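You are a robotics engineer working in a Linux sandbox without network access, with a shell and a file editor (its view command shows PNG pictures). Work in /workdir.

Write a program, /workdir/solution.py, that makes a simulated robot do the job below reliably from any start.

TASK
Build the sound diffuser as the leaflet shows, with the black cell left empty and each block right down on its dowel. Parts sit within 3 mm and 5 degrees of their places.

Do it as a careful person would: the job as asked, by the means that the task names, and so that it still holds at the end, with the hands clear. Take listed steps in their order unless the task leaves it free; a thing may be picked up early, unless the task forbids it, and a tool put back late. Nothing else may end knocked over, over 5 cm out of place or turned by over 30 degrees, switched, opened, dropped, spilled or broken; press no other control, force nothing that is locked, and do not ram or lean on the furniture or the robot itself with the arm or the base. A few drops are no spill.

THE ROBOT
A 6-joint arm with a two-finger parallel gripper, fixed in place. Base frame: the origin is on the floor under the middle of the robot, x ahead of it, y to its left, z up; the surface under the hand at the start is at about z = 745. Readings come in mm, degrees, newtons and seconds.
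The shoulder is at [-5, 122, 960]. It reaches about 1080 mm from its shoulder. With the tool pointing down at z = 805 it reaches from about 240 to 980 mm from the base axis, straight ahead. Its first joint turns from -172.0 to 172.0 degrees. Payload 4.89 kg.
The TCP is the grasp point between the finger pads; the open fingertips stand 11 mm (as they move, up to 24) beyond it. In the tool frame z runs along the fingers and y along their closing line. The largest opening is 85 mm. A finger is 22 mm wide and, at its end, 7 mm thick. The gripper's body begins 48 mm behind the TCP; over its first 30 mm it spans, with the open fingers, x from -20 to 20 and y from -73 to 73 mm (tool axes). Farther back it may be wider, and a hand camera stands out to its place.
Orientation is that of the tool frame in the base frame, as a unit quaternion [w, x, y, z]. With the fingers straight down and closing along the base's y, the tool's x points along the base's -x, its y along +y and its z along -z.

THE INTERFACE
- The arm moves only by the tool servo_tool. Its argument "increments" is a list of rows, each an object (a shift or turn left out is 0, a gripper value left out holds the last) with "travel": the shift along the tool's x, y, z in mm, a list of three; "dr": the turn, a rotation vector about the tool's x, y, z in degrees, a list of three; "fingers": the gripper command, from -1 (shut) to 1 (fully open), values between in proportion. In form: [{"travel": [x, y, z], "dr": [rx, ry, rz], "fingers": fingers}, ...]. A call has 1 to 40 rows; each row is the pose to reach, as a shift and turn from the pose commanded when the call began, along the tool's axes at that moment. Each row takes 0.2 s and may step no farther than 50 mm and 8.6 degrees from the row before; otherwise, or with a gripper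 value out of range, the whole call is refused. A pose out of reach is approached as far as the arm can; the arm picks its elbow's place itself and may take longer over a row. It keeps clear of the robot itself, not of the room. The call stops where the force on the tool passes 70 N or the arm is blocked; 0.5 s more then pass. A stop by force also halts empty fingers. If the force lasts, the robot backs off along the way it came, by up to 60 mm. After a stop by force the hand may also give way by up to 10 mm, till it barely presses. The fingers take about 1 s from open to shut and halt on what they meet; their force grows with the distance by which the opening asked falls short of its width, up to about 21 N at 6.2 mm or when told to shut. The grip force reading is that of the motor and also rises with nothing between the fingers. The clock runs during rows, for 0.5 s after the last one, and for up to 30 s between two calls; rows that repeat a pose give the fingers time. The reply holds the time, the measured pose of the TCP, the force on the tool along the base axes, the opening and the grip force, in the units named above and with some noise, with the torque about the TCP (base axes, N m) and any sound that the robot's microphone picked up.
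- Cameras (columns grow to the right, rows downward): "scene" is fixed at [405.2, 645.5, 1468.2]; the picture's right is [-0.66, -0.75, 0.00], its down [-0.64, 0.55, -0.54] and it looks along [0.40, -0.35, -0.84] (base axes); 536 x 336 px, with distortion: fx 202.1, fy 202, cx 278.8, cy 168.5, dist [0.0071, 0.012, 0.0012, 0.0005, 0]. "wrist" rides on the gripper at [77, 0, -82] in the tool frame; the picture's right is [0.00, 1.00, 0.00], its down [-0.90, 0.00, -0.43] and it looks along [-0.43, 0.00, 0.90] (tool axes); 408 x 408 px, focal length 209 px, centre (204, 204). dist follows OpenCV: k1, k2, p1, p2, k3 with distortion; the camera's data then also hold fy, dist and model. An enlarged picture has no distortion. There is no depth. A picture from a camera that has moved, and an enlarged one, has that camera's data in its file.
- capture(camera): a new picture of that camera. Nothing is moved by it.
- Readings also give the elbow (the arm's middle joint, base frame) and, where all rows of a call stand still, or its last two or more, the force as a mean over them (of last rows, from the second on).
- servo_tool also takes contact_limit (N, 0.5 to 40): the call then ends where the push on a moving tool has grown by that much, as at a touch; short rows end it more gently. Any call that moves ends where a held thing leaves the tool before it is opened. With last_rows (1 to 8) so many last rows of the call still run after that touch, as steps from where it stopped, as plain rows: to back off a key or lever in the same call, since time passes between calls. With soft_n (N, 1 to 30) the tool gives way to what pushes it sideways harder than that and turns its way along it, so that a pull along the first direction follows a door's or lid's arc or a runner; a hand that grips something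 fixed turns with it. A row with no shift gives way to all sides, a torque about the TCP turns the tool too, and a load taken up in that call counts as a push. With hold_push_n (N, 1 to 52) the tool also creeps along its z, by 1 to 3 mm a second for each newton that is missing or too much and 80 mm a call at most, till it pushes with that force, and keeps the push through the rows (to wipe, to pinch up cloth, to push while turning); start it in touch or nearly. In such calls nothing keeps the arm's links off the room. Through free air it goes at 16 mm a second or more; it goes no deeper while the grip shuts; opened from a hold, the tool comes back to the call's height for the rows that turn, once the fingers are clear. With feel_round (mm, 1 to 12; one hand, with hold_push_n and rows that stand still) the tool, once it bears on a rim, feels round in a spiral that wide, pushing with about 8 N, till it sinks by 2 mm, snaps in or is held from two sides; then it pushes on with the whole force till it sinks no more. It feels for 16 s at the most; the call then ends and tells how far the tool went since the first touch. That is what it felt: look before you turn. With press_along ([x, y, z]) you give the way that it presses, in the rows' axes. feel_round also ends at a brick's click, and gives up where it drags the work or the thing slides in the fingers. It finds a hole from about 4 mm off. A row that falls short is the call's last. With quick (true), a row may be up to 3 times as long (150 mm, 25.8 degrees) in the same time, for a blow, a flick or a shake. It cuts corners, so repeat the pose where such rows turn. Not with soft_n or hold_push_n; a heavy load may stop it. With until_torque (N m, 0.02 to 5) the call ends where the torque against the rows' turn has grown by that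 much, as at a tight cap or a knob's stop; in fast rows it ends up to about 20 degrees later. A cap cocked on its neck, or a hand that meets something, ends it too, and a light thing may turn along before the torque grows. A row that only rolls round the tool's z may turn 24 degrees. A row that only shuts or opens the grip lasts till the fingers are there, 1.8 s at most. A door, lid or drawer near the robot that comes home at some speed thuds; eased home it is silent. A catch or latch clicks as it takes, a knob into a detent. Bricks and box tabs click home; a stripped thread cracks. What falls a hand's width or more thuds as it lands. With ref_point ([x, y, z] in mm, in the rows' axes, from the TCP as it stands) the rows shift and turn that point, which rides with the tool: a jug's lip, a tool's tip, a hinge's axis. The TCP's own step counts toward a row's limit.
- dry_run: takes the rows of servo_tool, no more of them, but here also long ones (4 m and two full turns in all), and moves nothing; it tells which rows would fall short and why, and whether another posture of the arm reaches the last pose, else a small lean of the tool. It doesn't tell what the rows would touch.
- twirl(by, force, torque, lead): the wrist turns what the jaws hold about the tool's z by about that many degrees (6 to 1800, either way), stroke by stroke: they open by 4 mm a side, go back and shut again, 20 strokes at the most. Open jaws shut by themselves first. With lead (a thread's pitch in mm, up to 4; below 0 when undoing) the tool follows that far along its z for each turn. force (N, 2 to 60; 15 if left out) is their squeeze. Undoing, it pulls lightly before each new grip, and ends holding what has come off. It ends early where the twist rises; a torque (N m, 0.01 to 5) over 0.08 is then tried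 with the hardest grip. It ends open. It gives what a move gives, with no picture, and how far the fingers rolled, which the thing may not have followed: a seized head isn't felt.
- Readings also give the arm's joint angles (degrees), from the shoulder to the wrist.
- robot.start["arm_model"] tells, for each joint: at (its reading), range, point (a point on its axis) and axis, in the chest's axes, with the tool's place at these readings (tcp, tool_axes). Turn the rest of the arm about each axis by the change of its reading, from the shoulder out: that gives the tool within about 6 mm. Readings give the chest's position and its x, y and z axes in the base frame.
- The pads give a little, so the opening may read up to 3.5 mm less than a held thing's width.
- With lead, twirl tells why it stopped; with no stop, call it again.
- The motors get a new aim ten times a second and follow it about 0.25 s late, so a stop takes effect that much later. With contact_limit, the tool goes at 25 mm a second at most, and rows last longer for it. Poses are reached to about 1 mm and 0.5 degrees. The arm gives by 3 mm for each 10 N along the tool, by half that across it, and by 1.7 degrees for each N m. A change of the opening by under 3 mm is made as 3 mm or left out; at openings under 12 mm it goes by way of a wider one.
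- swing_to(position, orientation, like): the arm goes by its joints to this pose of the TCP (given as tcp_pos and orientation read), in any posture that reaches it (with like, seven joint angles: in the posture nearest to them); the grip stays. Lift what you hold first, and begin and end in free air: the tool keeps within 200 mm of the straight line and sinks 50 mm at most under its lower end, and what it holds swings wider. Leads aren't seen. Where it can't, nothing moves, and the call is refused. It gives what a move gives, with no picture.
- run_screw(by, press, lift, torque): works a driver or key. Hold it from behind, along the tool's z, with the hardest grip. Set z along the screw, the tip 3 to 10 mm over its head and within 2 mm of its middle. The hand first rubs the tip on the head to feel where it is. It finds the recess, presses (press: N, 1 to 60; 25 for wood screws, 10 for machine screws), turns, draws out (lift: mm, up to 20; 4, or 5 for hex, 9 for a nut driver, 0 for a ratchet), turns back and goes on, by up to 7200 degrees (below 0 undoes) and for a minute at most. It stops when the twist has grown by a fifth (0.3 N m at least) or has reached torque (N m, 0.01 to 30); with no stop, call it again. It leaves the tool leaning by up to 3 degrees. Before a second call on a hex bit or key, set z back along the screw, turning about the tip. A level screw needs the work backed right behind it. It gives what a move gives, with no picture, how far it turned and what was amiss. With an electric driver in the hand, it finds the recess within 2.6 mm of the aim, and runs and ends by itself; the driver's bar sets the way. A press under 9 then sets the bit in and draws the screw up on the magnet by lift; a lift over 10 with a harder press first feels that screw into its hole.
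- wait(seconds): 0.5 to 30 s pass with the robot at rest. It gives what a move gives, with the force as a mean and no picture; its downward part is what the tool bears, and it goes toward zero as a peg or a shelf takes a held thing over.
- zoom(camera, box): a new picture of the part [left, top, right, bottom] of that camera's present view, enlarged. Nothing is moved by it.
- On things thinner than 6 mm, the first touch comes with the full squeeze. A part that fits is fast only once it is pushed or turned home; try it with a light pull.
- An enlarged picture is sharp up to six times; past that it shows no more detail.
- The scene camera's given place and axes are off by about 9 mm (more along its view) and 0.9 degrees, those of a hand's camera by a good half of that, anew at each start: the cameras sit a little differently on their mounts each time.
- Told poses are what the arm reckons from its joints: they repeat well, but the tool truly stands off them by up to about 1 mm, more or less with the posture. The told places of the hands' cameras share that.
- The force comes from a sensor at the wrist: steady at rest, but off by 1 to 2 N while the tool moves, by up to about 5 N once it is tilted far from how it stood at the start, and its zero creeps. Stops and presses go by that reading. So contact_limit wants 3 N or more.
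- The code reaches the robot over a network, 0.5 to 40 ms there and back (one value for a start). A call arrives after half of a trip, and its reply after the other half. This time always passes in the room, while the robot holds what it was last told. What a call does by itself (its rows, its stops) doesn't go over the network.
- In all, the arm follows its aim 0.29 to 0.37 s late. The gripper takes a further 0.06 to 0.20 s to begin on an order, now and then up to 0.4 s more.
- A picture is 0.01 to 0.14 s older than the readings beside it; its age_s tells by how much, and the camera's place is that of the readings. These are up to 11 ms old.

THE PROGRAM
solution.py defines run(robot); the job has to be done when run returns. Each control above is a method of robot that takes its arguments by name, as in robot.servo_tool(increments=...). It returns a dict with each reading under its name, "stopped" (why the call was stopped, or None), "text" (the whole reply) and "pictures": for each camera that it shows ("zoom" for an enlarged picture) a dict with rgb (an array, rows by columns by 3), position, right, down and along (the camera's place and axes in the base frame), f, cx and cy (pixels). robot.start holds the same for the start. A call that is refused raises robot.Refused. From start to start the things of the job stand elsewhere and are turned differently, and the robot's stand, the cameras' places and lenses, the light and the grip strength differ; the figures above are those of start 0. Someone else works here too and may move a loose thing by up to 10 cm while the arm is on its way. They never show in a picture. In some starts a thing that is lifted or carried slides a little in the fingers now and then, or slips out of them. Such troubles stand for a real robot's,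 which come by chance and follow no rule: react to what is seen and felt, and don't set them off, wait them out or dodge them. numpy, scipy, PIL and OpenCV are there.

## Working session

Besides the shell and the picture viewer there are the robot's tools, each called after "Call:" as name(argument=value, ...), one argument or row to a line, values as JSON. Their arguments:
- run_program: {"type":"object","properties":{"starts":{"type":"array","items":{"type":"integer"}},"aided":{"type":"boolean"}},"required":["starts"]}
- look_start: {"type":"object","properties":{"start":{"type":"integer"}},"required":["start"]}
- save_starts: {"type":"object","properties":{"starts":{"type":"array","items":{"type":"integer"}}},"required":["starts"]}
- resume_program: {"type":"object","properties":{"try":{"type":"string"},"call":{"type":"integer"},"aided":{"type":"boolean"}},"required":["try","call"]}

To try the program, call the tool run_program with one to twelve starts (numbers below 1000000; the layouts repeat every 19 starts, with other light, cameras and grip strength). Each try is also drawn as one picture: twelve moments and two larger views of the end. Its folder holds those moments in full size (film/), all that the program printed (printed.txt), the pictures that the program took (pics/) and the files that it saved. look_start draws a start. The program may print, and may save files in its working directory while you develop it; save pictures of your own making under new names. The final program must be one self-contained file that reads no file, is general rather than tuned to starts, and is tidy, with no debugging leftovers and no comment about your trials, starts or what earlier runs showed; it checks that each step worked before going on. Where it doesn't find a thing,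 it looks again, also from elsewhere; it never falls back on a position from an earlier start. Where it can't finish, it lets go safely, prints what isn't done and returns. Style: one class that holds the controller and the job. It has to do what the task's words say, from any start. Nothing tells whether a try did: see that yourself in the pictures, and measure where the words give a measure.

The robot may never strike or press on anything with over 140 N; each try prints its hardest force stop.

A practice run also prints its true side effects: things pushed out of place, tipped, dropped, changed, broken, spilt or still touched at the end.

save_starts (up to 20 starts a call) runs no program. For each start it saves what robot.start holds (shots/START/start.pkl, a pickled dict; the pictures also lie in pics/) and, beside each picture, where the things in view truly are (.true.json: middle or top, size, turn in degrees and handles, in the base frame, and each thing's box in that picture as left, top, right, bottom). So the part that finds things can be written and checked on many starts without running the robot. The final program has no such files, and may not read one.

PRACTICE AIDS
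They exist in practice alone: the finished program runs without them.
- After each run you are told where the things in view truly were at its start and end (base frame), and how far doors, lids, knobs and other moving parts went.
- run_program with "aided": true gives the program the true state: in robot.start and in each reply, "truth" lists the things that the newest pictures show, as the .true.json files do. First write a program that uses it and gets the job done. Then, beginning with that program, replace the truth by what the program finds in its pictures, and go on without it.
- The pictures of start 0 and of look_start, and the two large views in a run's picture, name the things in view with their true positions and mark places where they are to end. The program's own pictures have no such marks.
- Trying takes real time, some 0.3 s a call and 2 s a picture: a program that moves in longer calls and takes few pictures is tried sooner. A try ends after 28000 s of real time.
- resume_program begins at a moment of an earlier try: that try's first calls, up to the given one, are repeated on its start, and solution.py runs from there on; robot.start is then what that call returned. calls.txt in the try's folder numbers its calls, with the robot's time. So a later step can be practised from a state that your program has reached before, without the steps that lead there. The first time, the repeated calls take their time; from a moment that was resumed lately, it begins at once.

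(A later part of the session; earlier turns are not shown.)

```bash
cd /workdir && sed -n 1,520p main.py
```

```text
"""Builds the sound diffuser: reads the leaflet's map and sets each block on its dowel.

Lengths are in mm and angles in degrees. A pose is a 4 x 4 matrix in the base frame. A set of
boxes is a pair: their poses, and their half sizes followed by a rounding radius.
"""
import functools
import itertools
from collections import Counter
from types import SimpleNamespace

import cv2
import numpy as np
from scipy.spatial.transform import Rotation

# The blocks, in the order of the leaflet's steps: cream, teal, brown and orange.
NAMES = ('short', 'medium', 'long', 'longest')
LENGTHS = (30.0, 52.0, 74.0, 96.0)
WIDTH = 40.0
BLACK = -1

# The board; heights count from the table.
TABLE = 745.0
PITCH = 41.0
RIM_INNER, RIM_OUTER = 82.5, 94.5
PLATE_TOP, RIM_TOP, DOWEL_TOP = 15.0, 25.0, 29.0
CELLS = list(itertools.product(range(4), repeat=2))

# The leaflet: its frame is on the table, under the map's middle in the plane of the leaning card.
CARD_RIGHT, CARD_LEFT, CARD_HEIGHT, CARD_LEAN = 85.0, -365.0, 310.0, 30.0
MAP_HEIGHT, MAP_SIZE = 70.5, 103.3

# The fingers' openings: the most, to go round a block, and by how much they open to let go of one.
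OPEN, WIDE, RELEASE = 85.0, 60.0, 9.0

# How far to either side of the board the table is surveyed, and how tall an unseen thing may be.
SURVEYED, TALLEST = 620.0, 330.0

CEILING = max(LENGTHS) + 20  # the height that clears every block
HOVER = 22.0  # how far over its way in a block is looked at
MOST_TILT = 63.0  # of the hand
BERTH = 290.0  # how far off a block may be and still be in the way of a leaning hand
MOST_BLUR = 4.5  # the most that a pixel may span on a block that is measured
ASIDES = ((0, 0), (1, 0), (-1, 0), (0, 1), (0, -1), (1, 1), (-1, -1), (1, -1), (-1, 1))
STAND, LIE, DRAG = 'stand', 'lie', 'drag'
UP = np.array([0.0, 0.0, 1.0])

# Points on the three faces and nine edges that a cube shows to an eye beyond its corner (1, 1, 1).
FACE_PROBES = np.array([np.roll((1, a, b), axis) for axis in range(3)
                        for a in (-0.65, 0, 0.65) for b in (-0.65, 0, 0.65)])
EDGE_PROBES = np.array([[np.roll((along, a, b), axis) for along in (-0.72, -0.24, 0.24, 0.72)]
                        for axis in range(3) for a, b in ((1, 1), (1, -1), (-1, 1))])


def poses(positions, turns):
    result = np.tile(np.eye(4), (len(positions), 1, 1))
    result[:, :3, :3] = Rotation.from_rotvec(turns, degrees=True).as_matrix()
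    result[:, :3, 3] = positions
    return result


def pose(position=(0, 0, 0), turn=(0, 0, 0)):
    result = np.eye(4)
    result[:3, :3] = cv2.Rodrigues(np.radians(np.array(turn, float)))[0]
    result[:3, 3] = position
    return result


YAWS = poses(np.zeros((9, 3)), np.arange(0, 90, 10)[:, None] * UP)
QUARTERS = poses(np.zeros((4, 3)), np.arange(0, 360, 90)[:, None] * UP)


def tool_pose(position, heading, lean=0.0):
    """The tool pointing down, its camera facing the heading, its tip leaning that way."""
    return pose(position, (0, 0, heading)) @ pose(turn=(0, 180 - lean, 0))


def shifted(frame, by):
    return pose(by) @ frame


def nudged(frame, by):
    """The frame shifted by by[:3] and turned about its own origin by by[3:], in base axes."""
    result = pose(turn=by[3:]) @ frame
    result[:3, 3] = frame[:3, 3] + by[:3]
    return result


def difference(goal, frame):
    """The nudge that takes the frame to the goal."""
    turn = Rotation.from_matrix(goal[:3, :3] @ frame[:3, :3].T).as_rotvec(degrees=True)
    return np.r_[goal[:3, 3] - frame[:3, 3], turn]


def is_at(frame, seat):
    """Whether a block's pose is that of the seat, but for quarter turns."""
    error = min((difference(frame, turned) for turned in seat @ QUARTERS), key=np.linalg.norm)
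    return np.linalg.norm(error[:3]) < 2.8 and np.linalg.norm(error[3:]) < 4


def transform(frame, points):
    return np.asarray(points, float) @ frame[:3, :3].T + frame[:3, 3]


def bearing(vector):
    return float(np.degrees(np.arctan2(vector[1], vector[0])))


def unit(vectors):
    return vectors / (np.linalg.norm(vectors, axis=-1, keepdims=True) + 1e-9)


def first_of(results):
    return next((result for result in results if result is not None), None)


def ramp(values, zero, one):
    return np.clip((values - zero) / (one - zero), 0, 1)


def boxes(frame, *spans):
    """Boxes that lie along the frame's axes, each as (x from, x to, y from, y to, z from, z to)."""
    spans = np.array(spans, float).reshape(-1, 3, 2)
    frames = np.tile(frame, (len(spans), 1, 1))
    frames[:, :3, 3] = transform(frame, spans.mean(2))
    return frames, np.c_[abs(spans[..., 1] - spans[..., 0]) / 2, np.zeros(len(spans))]


def rod(start, end, radius):
    along = unit(end - start)
    side = unit(np.cross(along, np.eye(3)[abs(along).argmin()]))
    frame = np.eye(4)
    frame[:3] = np.c_[along, side, np.cross(along, side), (start + end) / 2]
    return frame[None], np.array([[np.linalg.norm(end - start) / 2, 0, 0, radius]])


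def joined(sets):
    sets = [(np.zeros((0, 4, 4)), np.zeros((0, 4)))] + list(sets)
    return np.concatenate([s[0] for s in sets]), np.concatenate([s[1] for s in sets])


def lowest(solid):
    frames, sizes = solid
    return float((frames[:, 2, 3] - (abs(frames[:, 2, :3]) * sizes[:, :3]).sum(1) - sizes[:, 3]).min())


def gap(first, second, enough=25.0):
    """The least distance between two sets of boxes, by separating axes; below 0 they overlap."""
    (frames_a, sizes_a), (frames_b, sizes_b) = first, second
    apart = frames_b[None, :, :3, 3] - frames_a[:, None, :3, 3]
    bound_a = np.linalg.norm(sizes_a[:, :3], axis=1) + sizes_a[:, 3]
    bound_b = np.linalg.norm(sizes_b[:, :3], axis=1) + sizes_b[:, 3]
    i, j = np.nonzero(np.linalg.norm(apart, axis=2) - bound_a[:, None] - bound_b < enough)
    if not len(i):
        return enough
    a, b = frames_a[i, :3, :3], frames_b[j, :3, :3]
    rows_a, rows_b = a.transpose(0, 2, 1), b.transpose(0, 2, 1)
    crossed = np.cross(rows_a[:, :, None], rows_b[:, None]).reshape(-1, 9, 3)
    crossed = np.where(np.linalg.norm(crossed, axis=2, keepdims=True) > 1e-3, unit(crossed),
                       rows_a[:, :1])
    axes = np.concatenate([rows_a, rows_b, crossed], axis=1)
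    spaces = (abs(axes @ apart[i, j, :, None]) - abs(axes @ a) @ sizes_a[i, :3, None]
              - abs(axes @ b) @ sizes_b[j, :3, None])
    return float(min(enough, (spaces.max((1, 2)) - sizes_a[i, 3] - sizes_b[j, 3]).min()))


def hits(eye, ways, solid, margin=1.0):
    """How far along each way from the eye the first of the boxes lies, in lengths of that way."""
    frames, sizes = solid
    start = (eye - frames[:, :3, 3])[:, None] @ frames[:, :3, :3]
    ways = ways @ frames[:, :3, :3] + 1e-9
    half = sizes[:, None, :3] + margin
    low, high = (-half - start) / ways, (half - start) / ways
    enter, leave = np.minimum(low, high).max(2), np.maximum(low, high).min(2)
    return np.where((enter < leave) & (enter > 0), enter, np.inf).min(0, initial=np.inf)


def sample(image, pixels):
    grid = np.asarray(pixels, np.float32).reshape(-1, pixels.shape[-2], 2)
    values = cv2.remap(image, grid, None, cv2.INTER_LINEAR, borderMode=cv2.BORDER_REPLICATE)
    return values.reshape(pixels.shape[:-1] + image.shape[2:])


def half_size(kind):
    return np.array([WIDTH, WIDTH, LENGTHS[kind]]) / 2


def block_box(kind, frame):
    return frame[None], np.r_[half_size(kind), 0][None]


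def loose_block(kind, frame, doubt=np.inf, seen_from=None):
    """A block that isn't set: its pose, how unsure that is, from where it was measured, and the room it needs."""
    return SimpleNamespace(kind=kind, pose=frame, doubt=doubt, seen_from=seen_from, berth=0.0)


def fingertip(opening):
    """How far the fingertips stand beyond the TCP; they swing on links as they shut."""
    return float(np.sqrt(57.5 ** 2 - (opening / 2 - 5.7) ** 2)) - 33.2


def finger_boxes(tool, opening):
    inner, tip = opening / 2, fingertip(opening)
    spans = [(-20, 20, -73, 73, -103, -48)]
    for side in (-1, 1):
        for wide, near, far, top, bottom in ((11.5, 0, 7.5, 39, 0), (8, 0, 15, 42, 6.5),
                                             (14, -2, 21, 48, 38), (16, -8, 36, 65, 44)):
            spans.append((-wide, wide, side * (inner + near), side * (inner + far),
                          tip - top, tip - bottom))
    return boxes(tool, *spans)


def hand_boxes(tool, opening):
    """The fingers, the gripper's neck, the housing on its back, the camera and its bracket."""
    return joined([finger_boxes(tool, opening),
                   boxes(tool, (-39, 39, -39, 39, -170, -103), (-57, -32, -19, 19, -131, -86),
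                         (64, 107, -20, 20, -124, -76), (38, 70, -10, 10, -135, -108))])


PAD = np.array([(x, 0, -z) for x in np.arange(-10.5, 11) for z in np.arange(0.5, 34)])


def hold_on(kind, tool, width=WIDTH):
    """How deep the pads lie on a block on average, for a tool pose in the block's frame."""
    return (abs(transform(tool, PAD + UP * fingertip(width))) < half_size(kind)).all(1).sum() / 22


def loads_of(kind, ways, least_hold):
    """Those ways to hold a block, each a tool pose, a lean and a width, in which just the pads touch it."""
    block = block_box(kind, np.eye(4))
    loads = [SimpleNamespace(kind=kind, tool=tool, grip=np.linalg.inv(tool), lean=lean, width=width,
                             hold=hold_on(kind, tool, width)) for tool, lean, width in ways]
    return [load for load in loads
            if load.hold >= least_hold and gap(finger_boxes(load.tool, load.width + 1), block) > 0]


@functools.lru_cache(None)
def grips(kind):
    """The firm holds on a block, across its width. With no lean the fingers point at its hole's end."""
    half, ways = half_size(kind), []
    for lean in range(-170, 181, 10):
        sin, cos = np.sin(np.radians(lean)), np.cos(np.radians(lean))
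        pinches = [(0, 0, np.sign(cos) * (half[2] - depth + 10 * abs(cos) + 11.5 * abs(sin)))
                   for depth in ((32, 26, 19.5, 16) if kind else (22, 17.5, 14))]
        if abs(sin) > 0.6:
            pinches += [(np.sign(sin) * (depth - half[0] - 10 * abs(sin) - 11.5 * abs(cos)), 0, along)
                        for depth in (28, 20, 14) for along in (0, 12 - half[2], half[2] - 12)]
        ways += [(tool_pose(pinch, 0, lean) @ pose((0, 0, 10 - fingertip(WIDTH))), lean, WIDTH) for pinch in pinches]
    return loads_of(kind, ways, 13.5)


@functools.lru_cache(None)
def nips(kind):
    """Holds for a block that is wedged in: on an edge or a corner, or across its length."""
    sides = [(0, lean, lean, WIDTH) for lean in range(-170, 181, 10)]
    if LENGTHS[kind] < OPEN - 8:
        sides += [(roll, lean, 90 + lean, LENGTHS[kind]) for roll in (-90, 90) for lean in range(-40, 41, 10)]
    ways = []
    for roll, turn, lean, width in sides:
        frame = pose(turn=(roll, 0, 0)) @ tool_pose((0, 0, 0), 0, turn)
        across, _, along = half_size(kind) @ abs(frame[:3, :3])
        for aside, depth in itertools.product(np.linspace(8 - across, across - 8, 5), (8, 11, 15, 20, 27)):
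            ways.append((frame @ pose((aside, 0, depth - along - fingertip(width))), lean, width))
    return loads_of(kind, ways, 5.0)


class DiffuserBuilder:
    """The controller and the job."""

    def __init__(self, robot):
        self.robot = robot
        self.note(robot.start)
        self.aim = self.tool.copy()
        self.measure_arm(robot.start)
        self.mount_error = np.eye(4)
        self.tint = None
        self.table = TABLE
        self.board = None
        self.black_cell = None
        self.leaflet = None
        self.card_left = CARD_LEFT
        self.pattern = None
        self.loose = []
        self.placed = {}
        self.held = None
        self.spots = []
        self.failures = []
        self.amiss = None
        self.dice = np.random.default_rng(0)

    # ---------------------------------------------------------------- the arm

    def note(self, reply):
        w, x, y, z = reply['orientation']
        self.tool = pose(reply['tcp_pos'], Rotation.from_quat([x, y, z, w]).as_rotvec(degrees=True))
        self.opening = float(reply['finger_gap'])

    def measure_arm(self, start):
        """Takes the links' lengths and the camera's mount from the start's readings."""
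        model = start['arm_model']
        chest = np.array(start['chest position'])
        base, shoulder, _, elbow, first, second, third = np.array(model['point']) + chest
        across = np.array(model['axis'][1])
        tool = pose(np.array(model['tcp']) + chest,
                    Rotation.from_matrix(np.array(model['tool_axes']).T).as_rotvec(degrees=True))
        self.arm = SimpleNamespace(
            base=base, aside=(shoulder - base) @ across, offset=(second - base) @ across,
            upper=np.linalg.norm(np.cross(elbow - shoulder, across)),
            fore=np.linalg.norm(np.cross(first - elbow, across)),
            wrist=(third - second) @ unit(np.cross(tool[:3, 2], across)),
            hand=(tool[:3, 3] - second) @ tool[:3, 2])
        self.mount = np.linalg.inv(self.tool) @ self.told_pose(start['pictures']['wrist'])

    def posture(self, tool, least_bend=18.0):
        """The arm's joints for a tool pose, or None where that is out of easy reach."""
        arm = self.arm
        centre = tool[:3, 3] - arm.hand * tool[:3, 2]
        out = centre - arm.base
        radius = np.hypot(out[0], out[1])
        if radius < 2 * abs(arm.offset) or -tool[2, 2] < np.cos(np.radians(MOST_TILT + 18 - least_bend)):
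            return None
        swing = np.arctan2(out[1], out[0]) - np.arcsin(arm.offset / radius)
        ahead = np.array([np.cos(swing), np.sin(swing), 0])
        across = np.array([-ahead[1], ahead[0], 0])
        link = unit(np.cross(tool[:3, 2], across))
        wrist = centre - arm.wrist * link - arm.offset * across
        far, high = (wrist - arm.base) @ ahead, wrist[2] - arm.base[2]
        cosine = (far ** 2 + high ** 2 - arm.upper ** 2 - arm.fore ** 2) / (2 * arm.upper * arm.fore)
        roll = bearing([-link @ tool[:3, 0], link @ tool[:3, 1]])
        if not -0.85 < cosine < np.cos(np.radians(least_bend)) or abs(roll) > 190 - least_bend:
            return None
        bend = np.arccos(cosine)
        lean = np.arctan2(far, high) - np.arctan2(arm.fore * np.sin(bend), arm.upper + arm.fore * cosine)
        elbow = arm.base + arm.upper * (np.sin(lean) * ahead + np.cos(lean) * UP)
        return SimpleNamespace(heading=np.degrees(swing) - roll, roll=roll, elbow=elbow, wrist=wrist,
                               centre=centre, link=link, across=across)

    def arm_boxes(self, tool, joints):
        knuckle = joints.wrist + self.arm.offset * joints.across
        aside = self.arm.aside * joints.across
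        return joined([rod(self.arm.base + aside, joints.elbow + aside, 56),
                       rod(joints.elbow, joints.elbow + aside, 60), rod(joints.elbow, joints.wrist, 48),
                       rod(joints.wrist - 42 * joints.across, knuckle, 44),
                       rod(knuckle - 42 * joints.link, joints.centre, 44),
                       rod(joints.centre - 35 * tool[:3, 2], tool[:3, 3] - 150 * tool[:3, 2], 42)])

    def within_reach(self, tool):
        """The pose, shifted toward the robot or away from it as far as is needed to reach it."""
        inward = unit((self.arm.base - tool[:3, 3]) * (1, 1, 0))
        for by in sorted(range(-150, 400, 10), key=abs):
            if self.posture(shifted(tool, inward * by)):
                return shifted(tool, inward * by)
        return None

    def servo(self, path, opening=None, touch=None):
        """Runs through the poses, a row each. Tells whether nothing stopped the arm."""
        path = list(path)
        while path:
            rows = []
            for frame in path[:40]:
                step = difference(np.linalg.inv(self.aim) @ frame, np.eye(4))
                if np.linalg.norm(step[3:]) > 160:
                    break
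                rows.append({'travel': step[:3].tolist(), 'dr': step[3:].tolist()})
                if opening is not None:
                    rows[-1]['fingers'] = float(np.clip(2 * opening / OPEN - 1, -1, 1))
            options = {} if touch is None else {'contact_limit': touch}
            reply = self.robot.servo_tool(increments=rows, **options)
            self.note(reply)
            self.track_aim([self.aim] + path[:len(rows)], bool(reply['stopped']))
            if reply['stopped']:
                return False
            path = path[len(rows):]
        return True

    def track_aim(self, path, stopped):
        """Keeps the pose that is commanded, from which the next call's rows count."""
        aim = path[-1]
        if stopped:
            between = [nudged(a, difference(b, a) * share) for a, b in zip(path, path[1:])
                       for share in np.linspace(0, 1, 9)]
            aim = min(between, key=lambda frame: np.linalg.norm(difference(self.tool, frame)))
        error = difference(self.tool, aim)
        near = np.linalg.norm(error[:3]) < 2.0 and np.linalg.norm(error[3:]) < 1.0
        self.aim = nudged(aim, error * (0.25 if near else 1.0))

    def leg(self, start, goal, step=32.0, gentle=True):
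        """Poses along a straight line, turning the way that the wrist's range allows."""
        first, last = self.posture(start, 0), self.posture(goal, 0)
        spin = last.heading - first.heading if first and last else 0.0
        rest = difference(nudged(goal, np.r_[0, 0, 0, 0, 0, -spin]), start)
        turn = np.hypot(abs(spin) + abs(rest[5]), np.linalg.norm(rest[3:5]))
        count = max(np.linalg.norm(rest[:3]) / step, turn / 7.5, 1e-3)
        if gentle:
            rows = np.arange(int(np.ceil(count + 1.2)))
            weights = np.minimum(1, 0.35 * (1 + np.minimum(rows, rows[::-1])))
            weights = np.r_[weights, [0.35] * int(np.ceil(max(0, count - weights.sum()) / 0.35))]
        else:
            weights = np.ones(int(np.ceil(count)))
        return [nudged(nudged(start, rest * share), np.r_[0, 0, 0, 0, 0, spin * share])
                for share in np.cumsum(weights) / weights.sum()]

    def line(self, goal, step=32.0, opening=None, touch=None):
        return self.servo(self.leg(self.aim, goal, step, touch is None), opening, touch)

    def rise_by(self, rise):
        goal = shifted(self.aim, UP * rise)
        nearer = self.within_reach(goal)
        self.line(goal if nearer is None else nearer)

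    def set_fingers(self, opening):
        for _ in range(3):
            self.servo([self.aim], opening)
            if opening == 0 or abs(self.opening - opening) < 3.5:
                break

    # ---------------------------------------------------------------- keeping clear

    def rim_boxes(self):
        return joined(boxes(side, (RIM_INNER, RIM_OUTER, -RIM_OUTER, RIM_OUTER, 0, RIM_TOP))
                      for side in self.board @ QUARTERS)

    def plate_box(self):
        return boxes(self.board, (-RIM_OUTER, RIM_OUTER, -RIM_OUTER, RIM_OUTER, 0, PLATE_TOP))

    def board_boxes(self):
        free = [cell for cell in CELLS if cell != self.black_cell and cell not in self.placed]
        dowels = [(x - 4, x + 4, y - 4, y + 4, PLATE_TOP, DOWEL_TOP)
                  for x, y in (np.reshape(free, (-1, 2)) - 1.5) * PITCH]
        return joined([self.plate_box(), self.rim_boxes(), boxes(self.board, *dowels)])

    def solid_boxes(self, but_cell=None):
        """The things that stay put, less the dowels, which a block may have inside it."""
        return joined([self.plate_box(), self.rim_boxes(), self.placed_boxes(but_cell), self.leaflet_boxes()])

    def placed_boxes(self, but=None):
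        return joined(block_box(kind, self.seat(cell, kind))
                      for cell, kind in self.placed.items() if cell != but)

    def loose_boxes(self, but=()):
        return joined(block_box(block.kind, block.pose) for block in self.loose
                      if not any(block is other for other in but))

    def card(self):
        return self.leaflet @ pose(turn=(90 - CARD_LEAN, 0, 0))

    def leaflet_boxes(self, margin=0.0):
        if self.leaflet is None:
            return joined([])
        sides = (self.card_left - margin, CARD_RIGHT + margin)
        return joined([boxes(self.leaflet, (*sides, 0, 170, 0, 8)),
                       boxes(self.card(), (*sides, 0, CARD_HEIGHT + 2 * margin, -12, margin)),
                       boxes(self.leaflet, (sides[0] + 100, sides[1] - 100, 120, 170, 0, 200))])

    def unseen_boxes(self):
        """The space beyond the surveyed table to either side, unless the robot stands there."""
        if self.leaflet is None:
            return joined([])
        frame = shifted(self.leaflet, (self.board - self.leaflet)[:3, 3])
        robot = transform(np.linalg.inv(frame), self.arm.base)[0]
        return joined(boxes(frame, (side * SURVEYED, side * 2 * SURVEYED, -300, 400, 0, TALLEST))
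                      for side in (-1, 1) if side * robot < SURVEYED - 200)

    def obstacles(self, but=()):
        if self.board is None:
            return joined([])
        return joined([self.board_boxes(), self.placed_boxes(), self.loose_boxes(but),
                       self.leaflet_boxes(3.0), self.unseen_boxes()])

    def seat(self, cell, kind):
        """The pose of a block that is right down in the cell."""
        x, y = (np.array(cell) - 1.5) * PITCH
        return self.board @ pose((x, y, PLATE_TOP + LENGTHS[kind] / 2))

    def moving_boxes(self, tool, opening, load):
        parts = [hand_boxes(tool, opening)]
        if load is not None:
            parts.append(block_box(load.kind, tool @ load.grip))
        return joined(parts)

    def clearance(self, path, opening, obstacles, load=None, least_bend=18.0):
        """The room that the arm, the hand and its load have along the poses."""
        parts, room, last = [], np.inf, None
        for tool in path:
            joints = self.posture(tool, least_bend)
            if joints is None or (last and abs(joints.roll - last.roll) > 90):
                return -np.inf
            last, arm = joints, self.arm_boxes(tool, joints)
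            parts += [arm, self.moving_boxes(tool, opening, load)]
            room = min(room, lowest(hand_boxes(tool, opening)) - self.table, lowest(arm) - self.table - 12)
        return min(room, gap(joined(parts), obstacles))

    def route(self, goal, opening):
        """A way to the goal: up, across above everything that is loose, and down."""
        obstacles = self.obstacles()
        ends = (self.aim, goal)
        rooms = [self.clearance([end], opening, obstacles, self.held, 5.0) for end in ends]
        if rooms[1] < 0.5:
            return None
        step = 32.0 if self.held is None else 26.0
        if np.linalg.norm(difference(goal, self.aim) * (1, 1, 0, 1, 1, 1)) < 25:
            direct = self.leg(self.aim, goal, step)
            if self.clearance(direct, opening, obstacles, self.held, 10.0) >= min(*rooms, 4) - 0.5:
                return direct
        ceiling = self.table + (CEILING if self.leaflet is not None else TALLEST)
        floors = [end[2, 3] + max(0, ceiling - lowest(self.moving_boxes(end, opening, self.held)))
                  for end in ends]
        for wanted in (20.0, 6.0):
            for extra in (0, 20, 50, 100, 160, 230, 300):
                tops = [self.within_reach(shifted(end, UP * (max(floor, min(floors) + extra) - end[2, 3])))
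                        for end, floor in zip(ends, floors)]
                if tops[0] is None or tops[1] is None:
                    continue
                for detour in self.detours(*tops):
                    corners = [self.aim, tops[0], *detour, tops[1], goal]
                    legs = [self.leg(a, b, step) if np.linalg.norm(difference(b, a)) > 0.5 else []
                            for a, b in zip(corners, corners[1:])]
                    needs = ([min(rooms[0], 4) - 0.5] + [min(wanted, *rooms) - 0.5] * (len(legs) - 2)
                             + [min(rooms[1], 4) - 0.5])
                    if all(not leg or self.clearance(leg, opening, obstacles, self.held, 10.0) >= need
                           for leg, need in zip(legs, needs)):
```

```bash
cd /workdir && sed -n 520,960p main.py
```

```text
                           for leg, need in zip(legs, needs)):
                        return sum(legs, []) or [goal]
        return None

    def detours(self, start, goal):
        """Ways across: straight, with the hand upright, round the robot, or bowed out from the leaflet."""
        yield []
        corners = [self.within_reach(tool_pose(end[:3, 3], self.posture(end).heading)) for end in (start, goal)]
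        if corners[0] is not None and corners[1] is not None:
            yield corners
        middle = self.leg(start, goal, 10.0, False)
        middle = middle[len(middle) // 2]
        outward = (middle[:3, 3] - self.arm.base) * (1, 1, 0)
        ways = [unit(outward)] if np.linalg.norm(outward) < 600 else []
        if self.leaflet is not None:
            ways.append(-self.leaflet[:3, 1])
        for way in ways:
            corner = self.within_reach(shifted(middle, 110 * way))
            if corner is not None:
                yield [corner]

    def travel(self, goal, opening=None):
        """Goes to the goal, changing to the opening on the way. Tells whether it got there."""
        path = self.route(goal, max(opening or 0, self.opening))
        if path is None or not self.servo(path + [goal] * 2, opening):
            return False
        return np.linalg.norm(difference(goal, self.tool)) < 4

    # ---------------------------------------------------------------- pictures

    @staticmethod
    def told_pose(picture):
        axes = np.array([picture['right'], picture['down'], picture['along']]).T
        return pose(picture['position'], Rotation.from_matrix(axes).as_rotvec(degrees=True))

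    def develop(self, picture, on_hand=True):
        """A view: the picture with its camera, and how much each pixel is of each block's colour."""
        rgb = np.asarray(picture['rgb'], np.float32)
        lens = np.array([[picture['f'], 0, picture['cx'] - 0.5],
                         [0, picture.get('fy', picture['f']), picture['cy'] - 0.5], [0, 0, 1]])
        if picture.get('dist') is not None:
            rgb = cv2.undistort(rgb, lens, np.array(picture['dist'], float))
        smooth = cv2.GaussianBlur(rgb, (0, 0), 0.9)
        logs = np.log(smooth + 4)
        tint = self.tint if on_hand and self.tint is not None else self.grey_of(smooth[::3, ::3])
        logs = logs - tint.astype(np.float32)
        red, yellow, light = logs[..., 0] - logs[..., 1], logs[..., 1] - logs[..., 2], logs.mean(2)
        chroma = np.hypot(red, yellow)
        neutral = ramp(chroma, 0.13, 0.07)
        bright = light[(neutral > 0.5) & (light > np.log(70))]
        level = float(np.median(bright) if len(bright) > 500 else np.log(130))
        tinted = (1 - neutral) * ramp(smooth.max(2), 14, 24)
        teal = tinted * ramp(-red, 0.12, 0.22) * ramp(abs(yellow - 0.2), 0.45, 0.3)
        warm = tinted * ramp(red, -0.2, -0.1) * ramp(yellow, 0.0, 0.05)
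        vivid = ramp(yellow + 0.6 * red + 0.35 * np.maximum(light - 4.4, 0), 0.77, 0.87)
        vivid = cv2.dilate(vivid * warm, np.ones((3, 3)))
        reddish = ramp(red - 0.67 * yellow, 0.01, 0.05)
        overexposed = ramp(smooth[..., 1] / max(210.0, float(np.percentile(smooth[..., 1], 99.8))), 0.93, 0.97)
        cream = np.maximum(warm * (1 - vivid) * (1 - reddish) * ramp(light, 3.2, 3.5), overexposed)
        brownish = np.maximum(warm, ramp(smooth.max(2), 30, 18))
        told, tool = self.told_pose(picture), self.tool
        return SimpleNamespace(
            told=told, on_hand=on_hand, lens=lens, tool=tool, rgb=cv2.GaussianBlur(rgb, (0, 0), 0.6),
            fingers=finger_boxes(tool, self.opening) if on_hand else joined([]),
            red=red, yellow=yellow, light=light, neutral=neutral, lines={},
            dark=ramp(light - level, -0.35, -0.65) * ramp(chroma, 0.45, 0.3),
            colours=[cream, teal, warm * (1 - vivid) * reddish, warm * vivid], akin=[warm, teal, brownish, warm])

    @staticmethod
    def grey_of(pixels):
        """The colour cast, as the tint of the commonest near-grey among the pixels."""
        pixels = pixels.reshape(-1, 3)
        logs = np.log(pixels[(pixels.min(1) > 50) & (pixels.max(1) < 235)] + 4)
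        tints = logs - logs.mean(1, keepdims=True)
        tint = np.zeros(3)
        for radius in (0.25, 0.15, 0.08, 0.05):
            near = tints[np.linalg.norm(tints - tint, axis=1) < radius]
            if len(near):
                tint = np.median(near, axis=0)
        return tint

    def look(self, at=None, radius=None):
        """A picture from the hand, enlarged round a point if one is given."""
        if at is None:
            return self.develop(self.robot.capture(camera='wrist')['pictures']['wrist'])
        plain = self.robot.start['pictures']['wrist']
        size = plain['rgb'].shape[0]
        x, y, depth = transform(np.linalg.inv(self.tool @ self.mount @ self.mount_error), at)
        half = float(np.clip(plain['f'] * radius / depth, size / 12, size / 2 - 1))
        u, v = np.clip(np.array([x, y]) * plain['f'] / depth + size / 2, half, size - half).tolist()
        reply = self.robot.zoom(camera='wrist', box=[u - half, v - half, u + half, v + half])
        return self.develop(reply['pictures']['zoom'])

    def camera(self, view):
        return view.told @ self.mount_error if view.on_hand else view.told

    def project(self, view, points):
        """The points' pixels and depths."""
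        camera = self.camera(view)
        seen = (points - camera[:3, 3]) @ camera[:3, :3] @ view.lens.T
        depth = np.maximum(seen[..., 2], 1.0)
        return seen[..., :2] / depth[..., None], depth

    def visible(self, view, points, screens):
        pixels, depth = self.project(view, points)
        inside = (depth > 20) & (pixels > 3).all(1) & (pixels < np.array(view.red.shape[::-1]) - 4).all(1)
        eye = self.camera(view)[:3, 3]
        return inside & (hits(eye, points - eye, joined([view.fingers, screens])) > 1)

    def flatten(self, view, image, height, corner, step, count):
        """The image as it falls on a level plane, on a square grid that begins at the corner."""
        camera = self.camera(view)
        plane = np.c_[(step, 0, 0), (0, step, 0), np.r_[corner, height] - camera[:3, 3]]
        mapping = view.lens @ camera[:3, :3].T @ plane
        flat = cv2.warpPerspective(image, mapping, (count, count),
                                   flags=cv2.INTER_LINEAR | cv2.WARP_INVERSE_MAP)
        index = np.arange(count)
        return flat * (mapping[2, 0] * index + mapping[2, 1] * index[:, None] + mapping[2, 2] > 20)

    def trace(self, view, image, edges, reach):
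        """Finds each edge point in the picture, across its edge and within reach of where it should be.

        A plain image has to fall off toward the edge's outside; in colour any step will do.
        """
        points, along, outward = edges
        pixels, depth = self.project(view, points)
        normals = unit(self.project(view, points + along)[0] - pixels)[:, ::-1] * (1, -1)
        normals *= np.sign(((self.project(view, points + outward)[0] - pixels) * normals).sum(1))[:, None]
        span = max(2.0, reach * view.lens[0, 0] / np.median(depth))
        offsets = np.arange(-np.ceil(2 * span) - 2, np.ceil(2 * span) + 3) / 2
        profile = sample(image, pixels[:, None] + normals[:, None] * offsets[:, None])
        slope = (profile[:, :-4] + profile[:, 1:-3] - profile[:, 3:-1] - profile[:, 4:]) / 3
        offsets = offsets[2:-2]
        slope, least = (np.linalg.norm(slope, axis=2), 3.0) if image.ndim == 3 else (slope, 0.05)
        peaks = (slope[:, 1:-1] >= slope[:, :-2]) & (slope[:, 1:-1] > slope[:, 2:])
        best = (slope[:, 1:-1] * peaks * np.exp(-0.5 * (offsets[1:-1] / span) ** 2)).argmax(1)
        rows = np.arange(len(best))
        before, peak, after = (slope[rows, best + k] for k in range(3))
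        found = peaks[rows, best] & (peak > least)
        offset = offsets[best + 1] + 0.25 * (after - before) / np.maximum(2 * peak - before - after, 1e-6)
        return np.where(found, offset, 0.0), normals, found

    def fit(self, views, frame, outline, spread, stages, calibrate=False):
        """Moves a thing's pose until its edges lie on those in the views.

        outline(view, frame) gives the edges in sight. spread is how far the pose may be off, along and
        about its own axes. A stage is a reach and the function that picks the view's image for it.
        Returns the pose and the share of the edge points that agree with it.
        """
        firm = 1 / np.r_[spread, (8, 8, 8, 1.5, 1.5, 1.5) if calibrate else [1e-6] * 6] ** 2
        total, share = np.zeros(12), 0.0
        for reach, image_of in stages:
            rows, misses, count = [], [], 0
            for view in views:
                edges = outline(view, frame)
                if len(edges[0]) < 4:
                    continue
                offsets, normals, found = self.trace(view, image_of(view), edges, reach)
                camera, points = self.camera(view), edges[0]
                seen = (points - camera[:3, 3]) @ camera[:3, :3]
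                pull = np.c_[normals, -(normals * seen[:, :2]).sum(1) / seen[:, 2]]
                pull *= view.lens[0, 0] / seen[:, 2:]
                own = pull @ camera[:3, :3].T @ frame[:3, :3]
                lever = (points - frame[:3, 3]) @ frame[:3, :3]
                rows.append(np.c_[own, np.radians(np.cross(lever, own)),
                                  -pull, -np.radians(np.cross(seen, pull))][found])
                misses.append(offsets[found])
                count += len(found)
            if not count:
                return frame, 0.0
            rows, misses = np.concatenate(rows), np.concatenate(misses)
            step, left = np.zeros(12), misses
            for _ in range(5):
                scale = max(0.5, 1.5 * np.median(abs(left))) if len(left) else 1.0
                weights = 1 / (1 + (left / scale) ** 2)
                step = np.linalg.solve((rows.T * weights) @ rows + np.diag(firm),
                                       (rows.T * weights) @ misses - firm * total)
                left = misses - rows @ step
            total += step
            frame = frame @ pose(step[:3], step[3:6])
            if calibrate:
                self.mount_error = self.mount_error @ pose(step[6:9], step[9:])
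            share = (abs(left) < 1.0).sum() / count
        return frame, share

    def in_sight(self, view, frame, edges, screens):
        """Those of a thing's edge points that the view shows, in the base frame."""
        points, along, outward = (np.concatenate(part) for part in zip(*edges))
        points = transform(frame, points)
        keep = self.visible(view, points, screens)
        return points[keep], along[keep] @ frame[:3, :3].T, outward[keep] @ frame[:3, :3].T

    @staticmethod
    def edge(middle, along, outward, length, count):
        points = middle + np.linspace(-length / 2, length / 2, count)[:, None] * along
        return points, np.tile(along, (count, 1)), np.tile(outward, (count, 1))

    def vantage(self, target, height, turn=0.0, lean=0.0):
        """A tool pose, so high over the table, that has the target in the clear part of the picture."""
        tool = tool_pose((0, 0, self.table + height), bearing(target - self.arm.base) + turn, lean)
        camera = tool @ self.mount
        ray = camera[:3, :3] @ (0, -0.17, 1)
        hit = camera[:3, 3] + ray * (target[2] - camera[2, 3]) / ray[2]
        return self.within_reach(shifted(tool, target - hit))

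    def visit(self, target, height, turn=0.0, lean=0.0):
        goal = self.vantage(target, height, turn, lean)
        return goal is not None and self.travel(goal, WIDE)

    def views_of(self, target, radius, rounds):
        """Enlarged views of the target from those of the turns, leans and heights that can be reached."""
        now = self.posture(self.aim, 0)
        return [self.look(target, radius) for turn, lean, height in rounds[::-1 if now and now.roll < 0 else 1]
                if any(self.visit(target, height, turn, lean * share) for share in (1, 0))]

    # ---------------------------------------------------------------- the board

    def spot_board(self, view, filling):
        """The likeliest pose of the board, a square of that filling in a dark rim, and how well it matches."""
        step, corner, count = 5.0, np.array([-1250.0, -1250.0]), 500
        filled, dark = (self.flatten(view, image, self.table + 20, corner, step, count).astype(np.float32)
                        for image in (filling, view.dark))
        x, y = np.meshgrid(*[np.arange(-32, 33) * step] * 2)
        best = (0.0, None)
        for yaw in range(0, 90, 5):
            cos, sin = np.cos(np.radians(yaw)), np.sin(np.radians(yaw))
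            ring = np.maximum(abs(x * cos + y * sin), abs(y * cos - x * sin))
            inner, rim, outer = (np.float32(mask / mask.sum()) for mask in (
                ring < RIM_INNER - 8, (ring > RIM_INNER) & (ring < RIM_OUTER),
                (ring > RIM_OUTER + 10) & (ring < RIM_OUTER + 25)))
            score = (np.maximum(cv2.filter2D(filled, -1, inner - outer), 0)
                     * np.maximum(cv2.filter2D(dark, -1, rim - outer), 0))
            row, column = np.unravel_index(score.argmax(), score.shape)
            if score[row, column] > best[0]:
                middle = np.r_[corner + step * np.array([column, row]), self.table]
                best = (float(score[row, column]), pose(middle, (0, 0, yaw)))
        return best

    def board_outline(self, view, frame):
        """The edges between the board's black parts and what is lighter beside them."""
        eye = transform(np.linalg.inv(frame), self.camera(view)[:3, 3])
        edges = []
        for out in np.array([(1.0, 0, 0), (0, 1, 0), (-1, 0, 0), (0, -1, 0)]):
            along = np.cross(UP, out)
            inner = PLATE_TOP if eye @ out < RIM_INNER else RIM_TOP
            outer = RIM_TOP if eye @ out < RIM_OUTER else PLATE_TOP
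            edges.append(self.edge(out * RIM_INNER + UP * inner, along, out, 150, 30))
            edges.append(self.edge(out * RIM_OUTER + UP * outer, along, -out, 175, 30))
        if self.black_cell is not None:
            middle = np.r_[(np.array(self.black_cell) - 1.5) * PITCH, PLATE_TOP]
            edges = [[part[abs(edge[0] - middle)[:, :2].max(1) > 24] for part in edge] for edge in edges]
            for out in np.array([(1.0, 0, 0), (0, 1, 0), (-1, 0, 0), (0, -1, 0)]):
                if middle @ out < PITCH:
                    edges.append(self.edge(middle + out * WIDTH / 2, np.cross(UP, out), -out, 30, 8))
        screens = [self.placed_boxes(), self.loose_boxes(), self.leaflet_boxes()]
        if self.held:
            screens.append(block_box(self.held.kind, view.tool @ self.held.grip))
        return self.in_sight(view, frame, edges, joined(screens))

    def fit_board(self, views, frame, spread, reaches, calibrate=False):
        stages = [(reach, lambda view: view.rgb.mean(2) / 60) for reach in reaches]
        return self.fit(views, frame, self.board_outline, spread, stages, calibrate)

    def find_board(self):
        """Finds the board in the first pictures, or by looking round, and looks at it from above."""
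        pictures = self.robot.start['pictures']
        views = [self.develop(pictures[name], name == 'wrist') for name in ('scene', 'wrist')]
        guesses = sorted((self.spot_board(view, view.colours[0]) for view in views), key=lambda guess: -guess[0])
        targets = [frame[:3, 3] for score, frame in guesses if score > 0.08]
        here = bearing(self.tool[:3, 3] - self.arm.base)
        for turn in sorted(range(-70, 90, 35), key=lambda turn: abs(turn - here)):
            targets.append(transform(pose(turn=(0, 0, turn)), (720, 0, self.table)))
        for target in targets:
            for _ in range(2):
                if not self.visit(target, 370):
                    break
                view = self.look()
                self.mount = np.linalg.inv(self.tool) @ view.told
                score, frame = self.spot_board(view, view.colours[0])
                if score < 0.08:
                    break
                frame, share = self.fit_board([view], frame, (9, 9, 15, 1e-3, 1e-3, 5), (12, 8, 5, 3))
                target = frame[:3, 3]
                if score > 0.3 and share > 0.6 and self.find_black_cell(view, frame):
                    self.board = shifted(frame, UP * (self.table - frame[2, 3]))
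                    around = np.array([(x, y, 0) for x in range(-200, 201, 8) for y in range(-200, 201, 8)])
                    around = transform(frame, around)
                    around = around[self.visible(view, around, self.board_boxes())]
                    self.tint = self.grey_of(sample(view.rgb, self.project(view, around)[0]))
                    return True
        return False

    def find_black_cell(self, view, frame):
        patch = np.array([(x, y, PLATE_TOP) for x in (-10, 10) for y in (-10, 10)])
        points = transform(frame, [patch + np.r_[(np.array(cell) - 1.5) * PITCH, 0] for cell in CELLS])
        if not self.visible(view, points.reshape(-1, 3), joined([])).all():
            return False
        light = sample(view.light, self.project(view, points)[0]).mean(1)
        darkest, second = np.argsort(light)[:2]
        if light[second] - light[darkest] < 0.5:
            return False
        self.black_cell = CELLS[darkest]
        return True

    def calibrate(self):
        """Finds how the camera truly sits on the hand, and the board's place, from views all round."""
        middle = self.board[:3, 3] + UP * PLATE_TOP
        rounds = [(-135, 0, 215), (-90, -18, 240), (-45, 18, 200), (0, -22, 210), (0, 22, 180),
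                  (45, 0, 300), (90, 15, 200), (135, -12, 215)]
        views = []
        for extra in (0, 70):
            views += self.views_of(middle, 150, [(turn, lean, height + extra) for turn, lean, height in rounds])
            if len(views) < 4:
                continue
            frame, share = self.fit_board(views, self.board, (15, 15, 15, 1e-3, 1e-3, 5),
                                          (14, 10, 7, 4, 2, 1.5, 1), calibrate=True)
            if share > 0.7:
                self.board, self.table = frame, frame[2, 3]
                return True
            self.mount_error = np.eye(4)
        return False

    def check_board(self, views, spread):
        """Measures the board anew, if it is about where it was. Tells whether it is."""
        frame, share = self.fit_board(views, self.board, (spread, spread, 0.05, 1e-3, 1e-3, 0.6 * spread),
                                      (3 + 2 * spread, 2 + spread, 2, 1))
        if share > 0.5:
            self.board = frame
        return share > 0.5

    def regain_board(self):
        """Finds the board again after it has been pushed aside."""
        before = self.board
        for turn in (0, 90, -90):
            if not self.visit(before[:3, 3], 370, turn):
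                continue
            view = self.look()
            score, frame = self.spot_board(view, 1 - view.neutral)
            if score > 0.03 and np.linalg.norm((frame - before)[:3, 3]) < 160:
                self.board = min(frame @ QUARTERS, key=lambda turned: np.linalg.norm(difference(turned, before)))
                if self.check_board([view], 6.0):
                    return True
                self.board = before
        return False

    # ---------------------------------------------------------------- the leaflet

    def spot_map(self, view):
        """Finds the leaflet's map, a dark-framed grid of colours. Returns its corners and its cells."""
        best = None
        blue = view.rgb[..., 2]
        for level in (60, 80, 100, 125, 150, 180):
            for contour in cv2.findContours(np.uint8(blue < level), cv2.RETR_LIST, cv2.CHAIN_APPROX_NONE)[0]:
                area = cv2.contourArea(contour)
                if area < 300:
                    continue
                hull = cv2.convexHull(contour)
                corners = cv2.approxPolyDP(hull, 0.04 * cv2.arcLength(hull, True), True)
                if len(corners) != 4 or not 0.85 < area / cv2.contourArea(corners) < 1.25:
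                    continue
                corners = self.sharpen(contour[:, 0].astype(np.float32), corners[:, 0].astype(float))
                reading = None if corners is None else self.read_map(view, corners)
                if reading and (best is None or reading.doubt < best.doubt):
                    best = reading
        return best

    @staticmethod
    def sharpen(contour, corners):
        """A contour's four corners, clockwise, as the crossings of its straight sides."""
        if cv2.contourArea(corners.astype(np.float32), oriented=True) < 0:
            corners = corners[::-1]
        lines = []
        for start, end in zip(corners, np.roll(corners, -1, 0)):
            length = np.linalg.norm(end - start)
            along = unit(end - start)
            across = np.array([along[1], -along[0]])
            near = (abs((contour - (start + end) / 2) @ along) < 0.4 * length) & (
                abs((contour - start) @ across) < 2 + 0.06 * length)
            if near.sum() < 4:
                return None
            dx, dy, x, y = cv2.fitLine(contour[near], cv2.DIST_HUBER, 0, 0.01, 0.01).ravel()
            x, y = np.array([x, y]) + 0.5 * across
            lines.append((dy, -dx, dx * y - dy * x))
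        crossings = np.cross(np.roll(lines, 1, 0), lines)
        return crossings[:, :2] / crossings[:, 2:] if abs(crossings[:, 2]).min() > 0.1 else None

    def read_map(self, view, corners):
        rim = 4 * RIM_OUTER / (2 * PITCH) / 2
        square = np.float32([(-rim, -rim), (rim, -rim), (rim, rim), (-rim, rim)])
        mapping = cv2.getPerspectiveTransform(square, np.float32(corners))
        patch = np.array(list(itertools.product((-0.2, 0, 0.2), repeat=2)))
        spots = np.array([patch + (column - 1.5, row - 1.5) for row, column in CELLS])
        pixels = cv2.perspectiveTransform(spots, mapping)
        shades = np.stack([sample(image, pixels) for image in (view.red, view.yellow, view.light)], 2)
        red, yellow, light = np.median(shades, axis=1).T
        kinds = np.where(yellow > 0.42, 3, 2)
        kinds[red < 0.13 + 0.45 * yellow] = 0
        kinds[red < -0.15] = 1
        black = (np.hypot(red, yellow) < 0.16) & (light < np.median(light) - 0.2)
        kinds[black] = BLACK
        doubt = float(shades.std(1).mean())
        if black.sum() != 1 or len(set(kinds)) < 4 or doubt > 0.04:
            return None
        reading = SimpleNamespace(view=view, corners=corners, kinds=kinds.reshape(4, 4))
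        miss = self.leaflet_pose(reading)[1]
        reading.doubt = doubt + miss / 200
        return reading if miss < 6 else None

    def leaflet_pose(self, reading):
        """Where the leaflet stands, from its map's corners, and by how much they miss their places."""
        camera = self.camera(reading.view)
        rays = np.c_[reading.corners, np.ones(4)] @ np.linalg.inv(reading.view.lens).T @ camera[:3, :3].T
        square = np.array([(-1, 1), (1, 1), (1, -1), (-1, -1)]) * MAP_SIZE / 2 + (0, MAP_HEIGHT)
        model = transform(pose(turn=(90 - CARD_LEAN, 0, 0)), np.c_[square, np.zeros(4)])
        options = []
        for first in range(4):
            turned = np.roll(rays, first, 0)
            ends = camera[:3, 3] + turned * ((self.table + model[:, 2] - camera[2, 3]) / turned[:, 2])[:, None]
            seen, known = ((points - points.mean(0)) @ (1, 1j, 0) for points in (ends, model))
            frame = pose(turn=(0, 0, np.angle((seen * known.conj()).sum(), deg=True)))
            frame[:3, 3] = ends.mean(0) - transform(frame, model.mean(0))
            options.append((frame, float(np.linalg.norm(transform(frame, model) - ends, axis=1).mean())))
        return min(options, key=lambda option: option[1])

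    def pattern_of(self, reading):
        """The map's cells, turned so that its black cell is the board's."""
        for quarter in range(4):
            kinds = np.rot90(reading.kinds, quarter)
            if kinds[self.black_cell] == BLACK:
                return {cell: int(kinds[cell]) for cell in CELLS if cell != self.black_cell}
        return None

    def find_leaflet(self):
        """Looks round from above the board until two pictures give the same map. Returns the later."""
        patterns = []
        for height, lean, ahead in ((370, 12, 110), (400, 0, 150), (360, 25, 220)):
            for turn in (0, 60, 130, -60, -130):
                way = transform(pose(turn=(0, 0, bearing(self.board[:3, 3] - self.arm.base) + turn)),
                                (ahead, 0, 0))
                target = self.board[:3, 3] + way
                turn += bearing(self.board[:3, 3] - self.arm.base) - bearing(target - self.arm.base)
```

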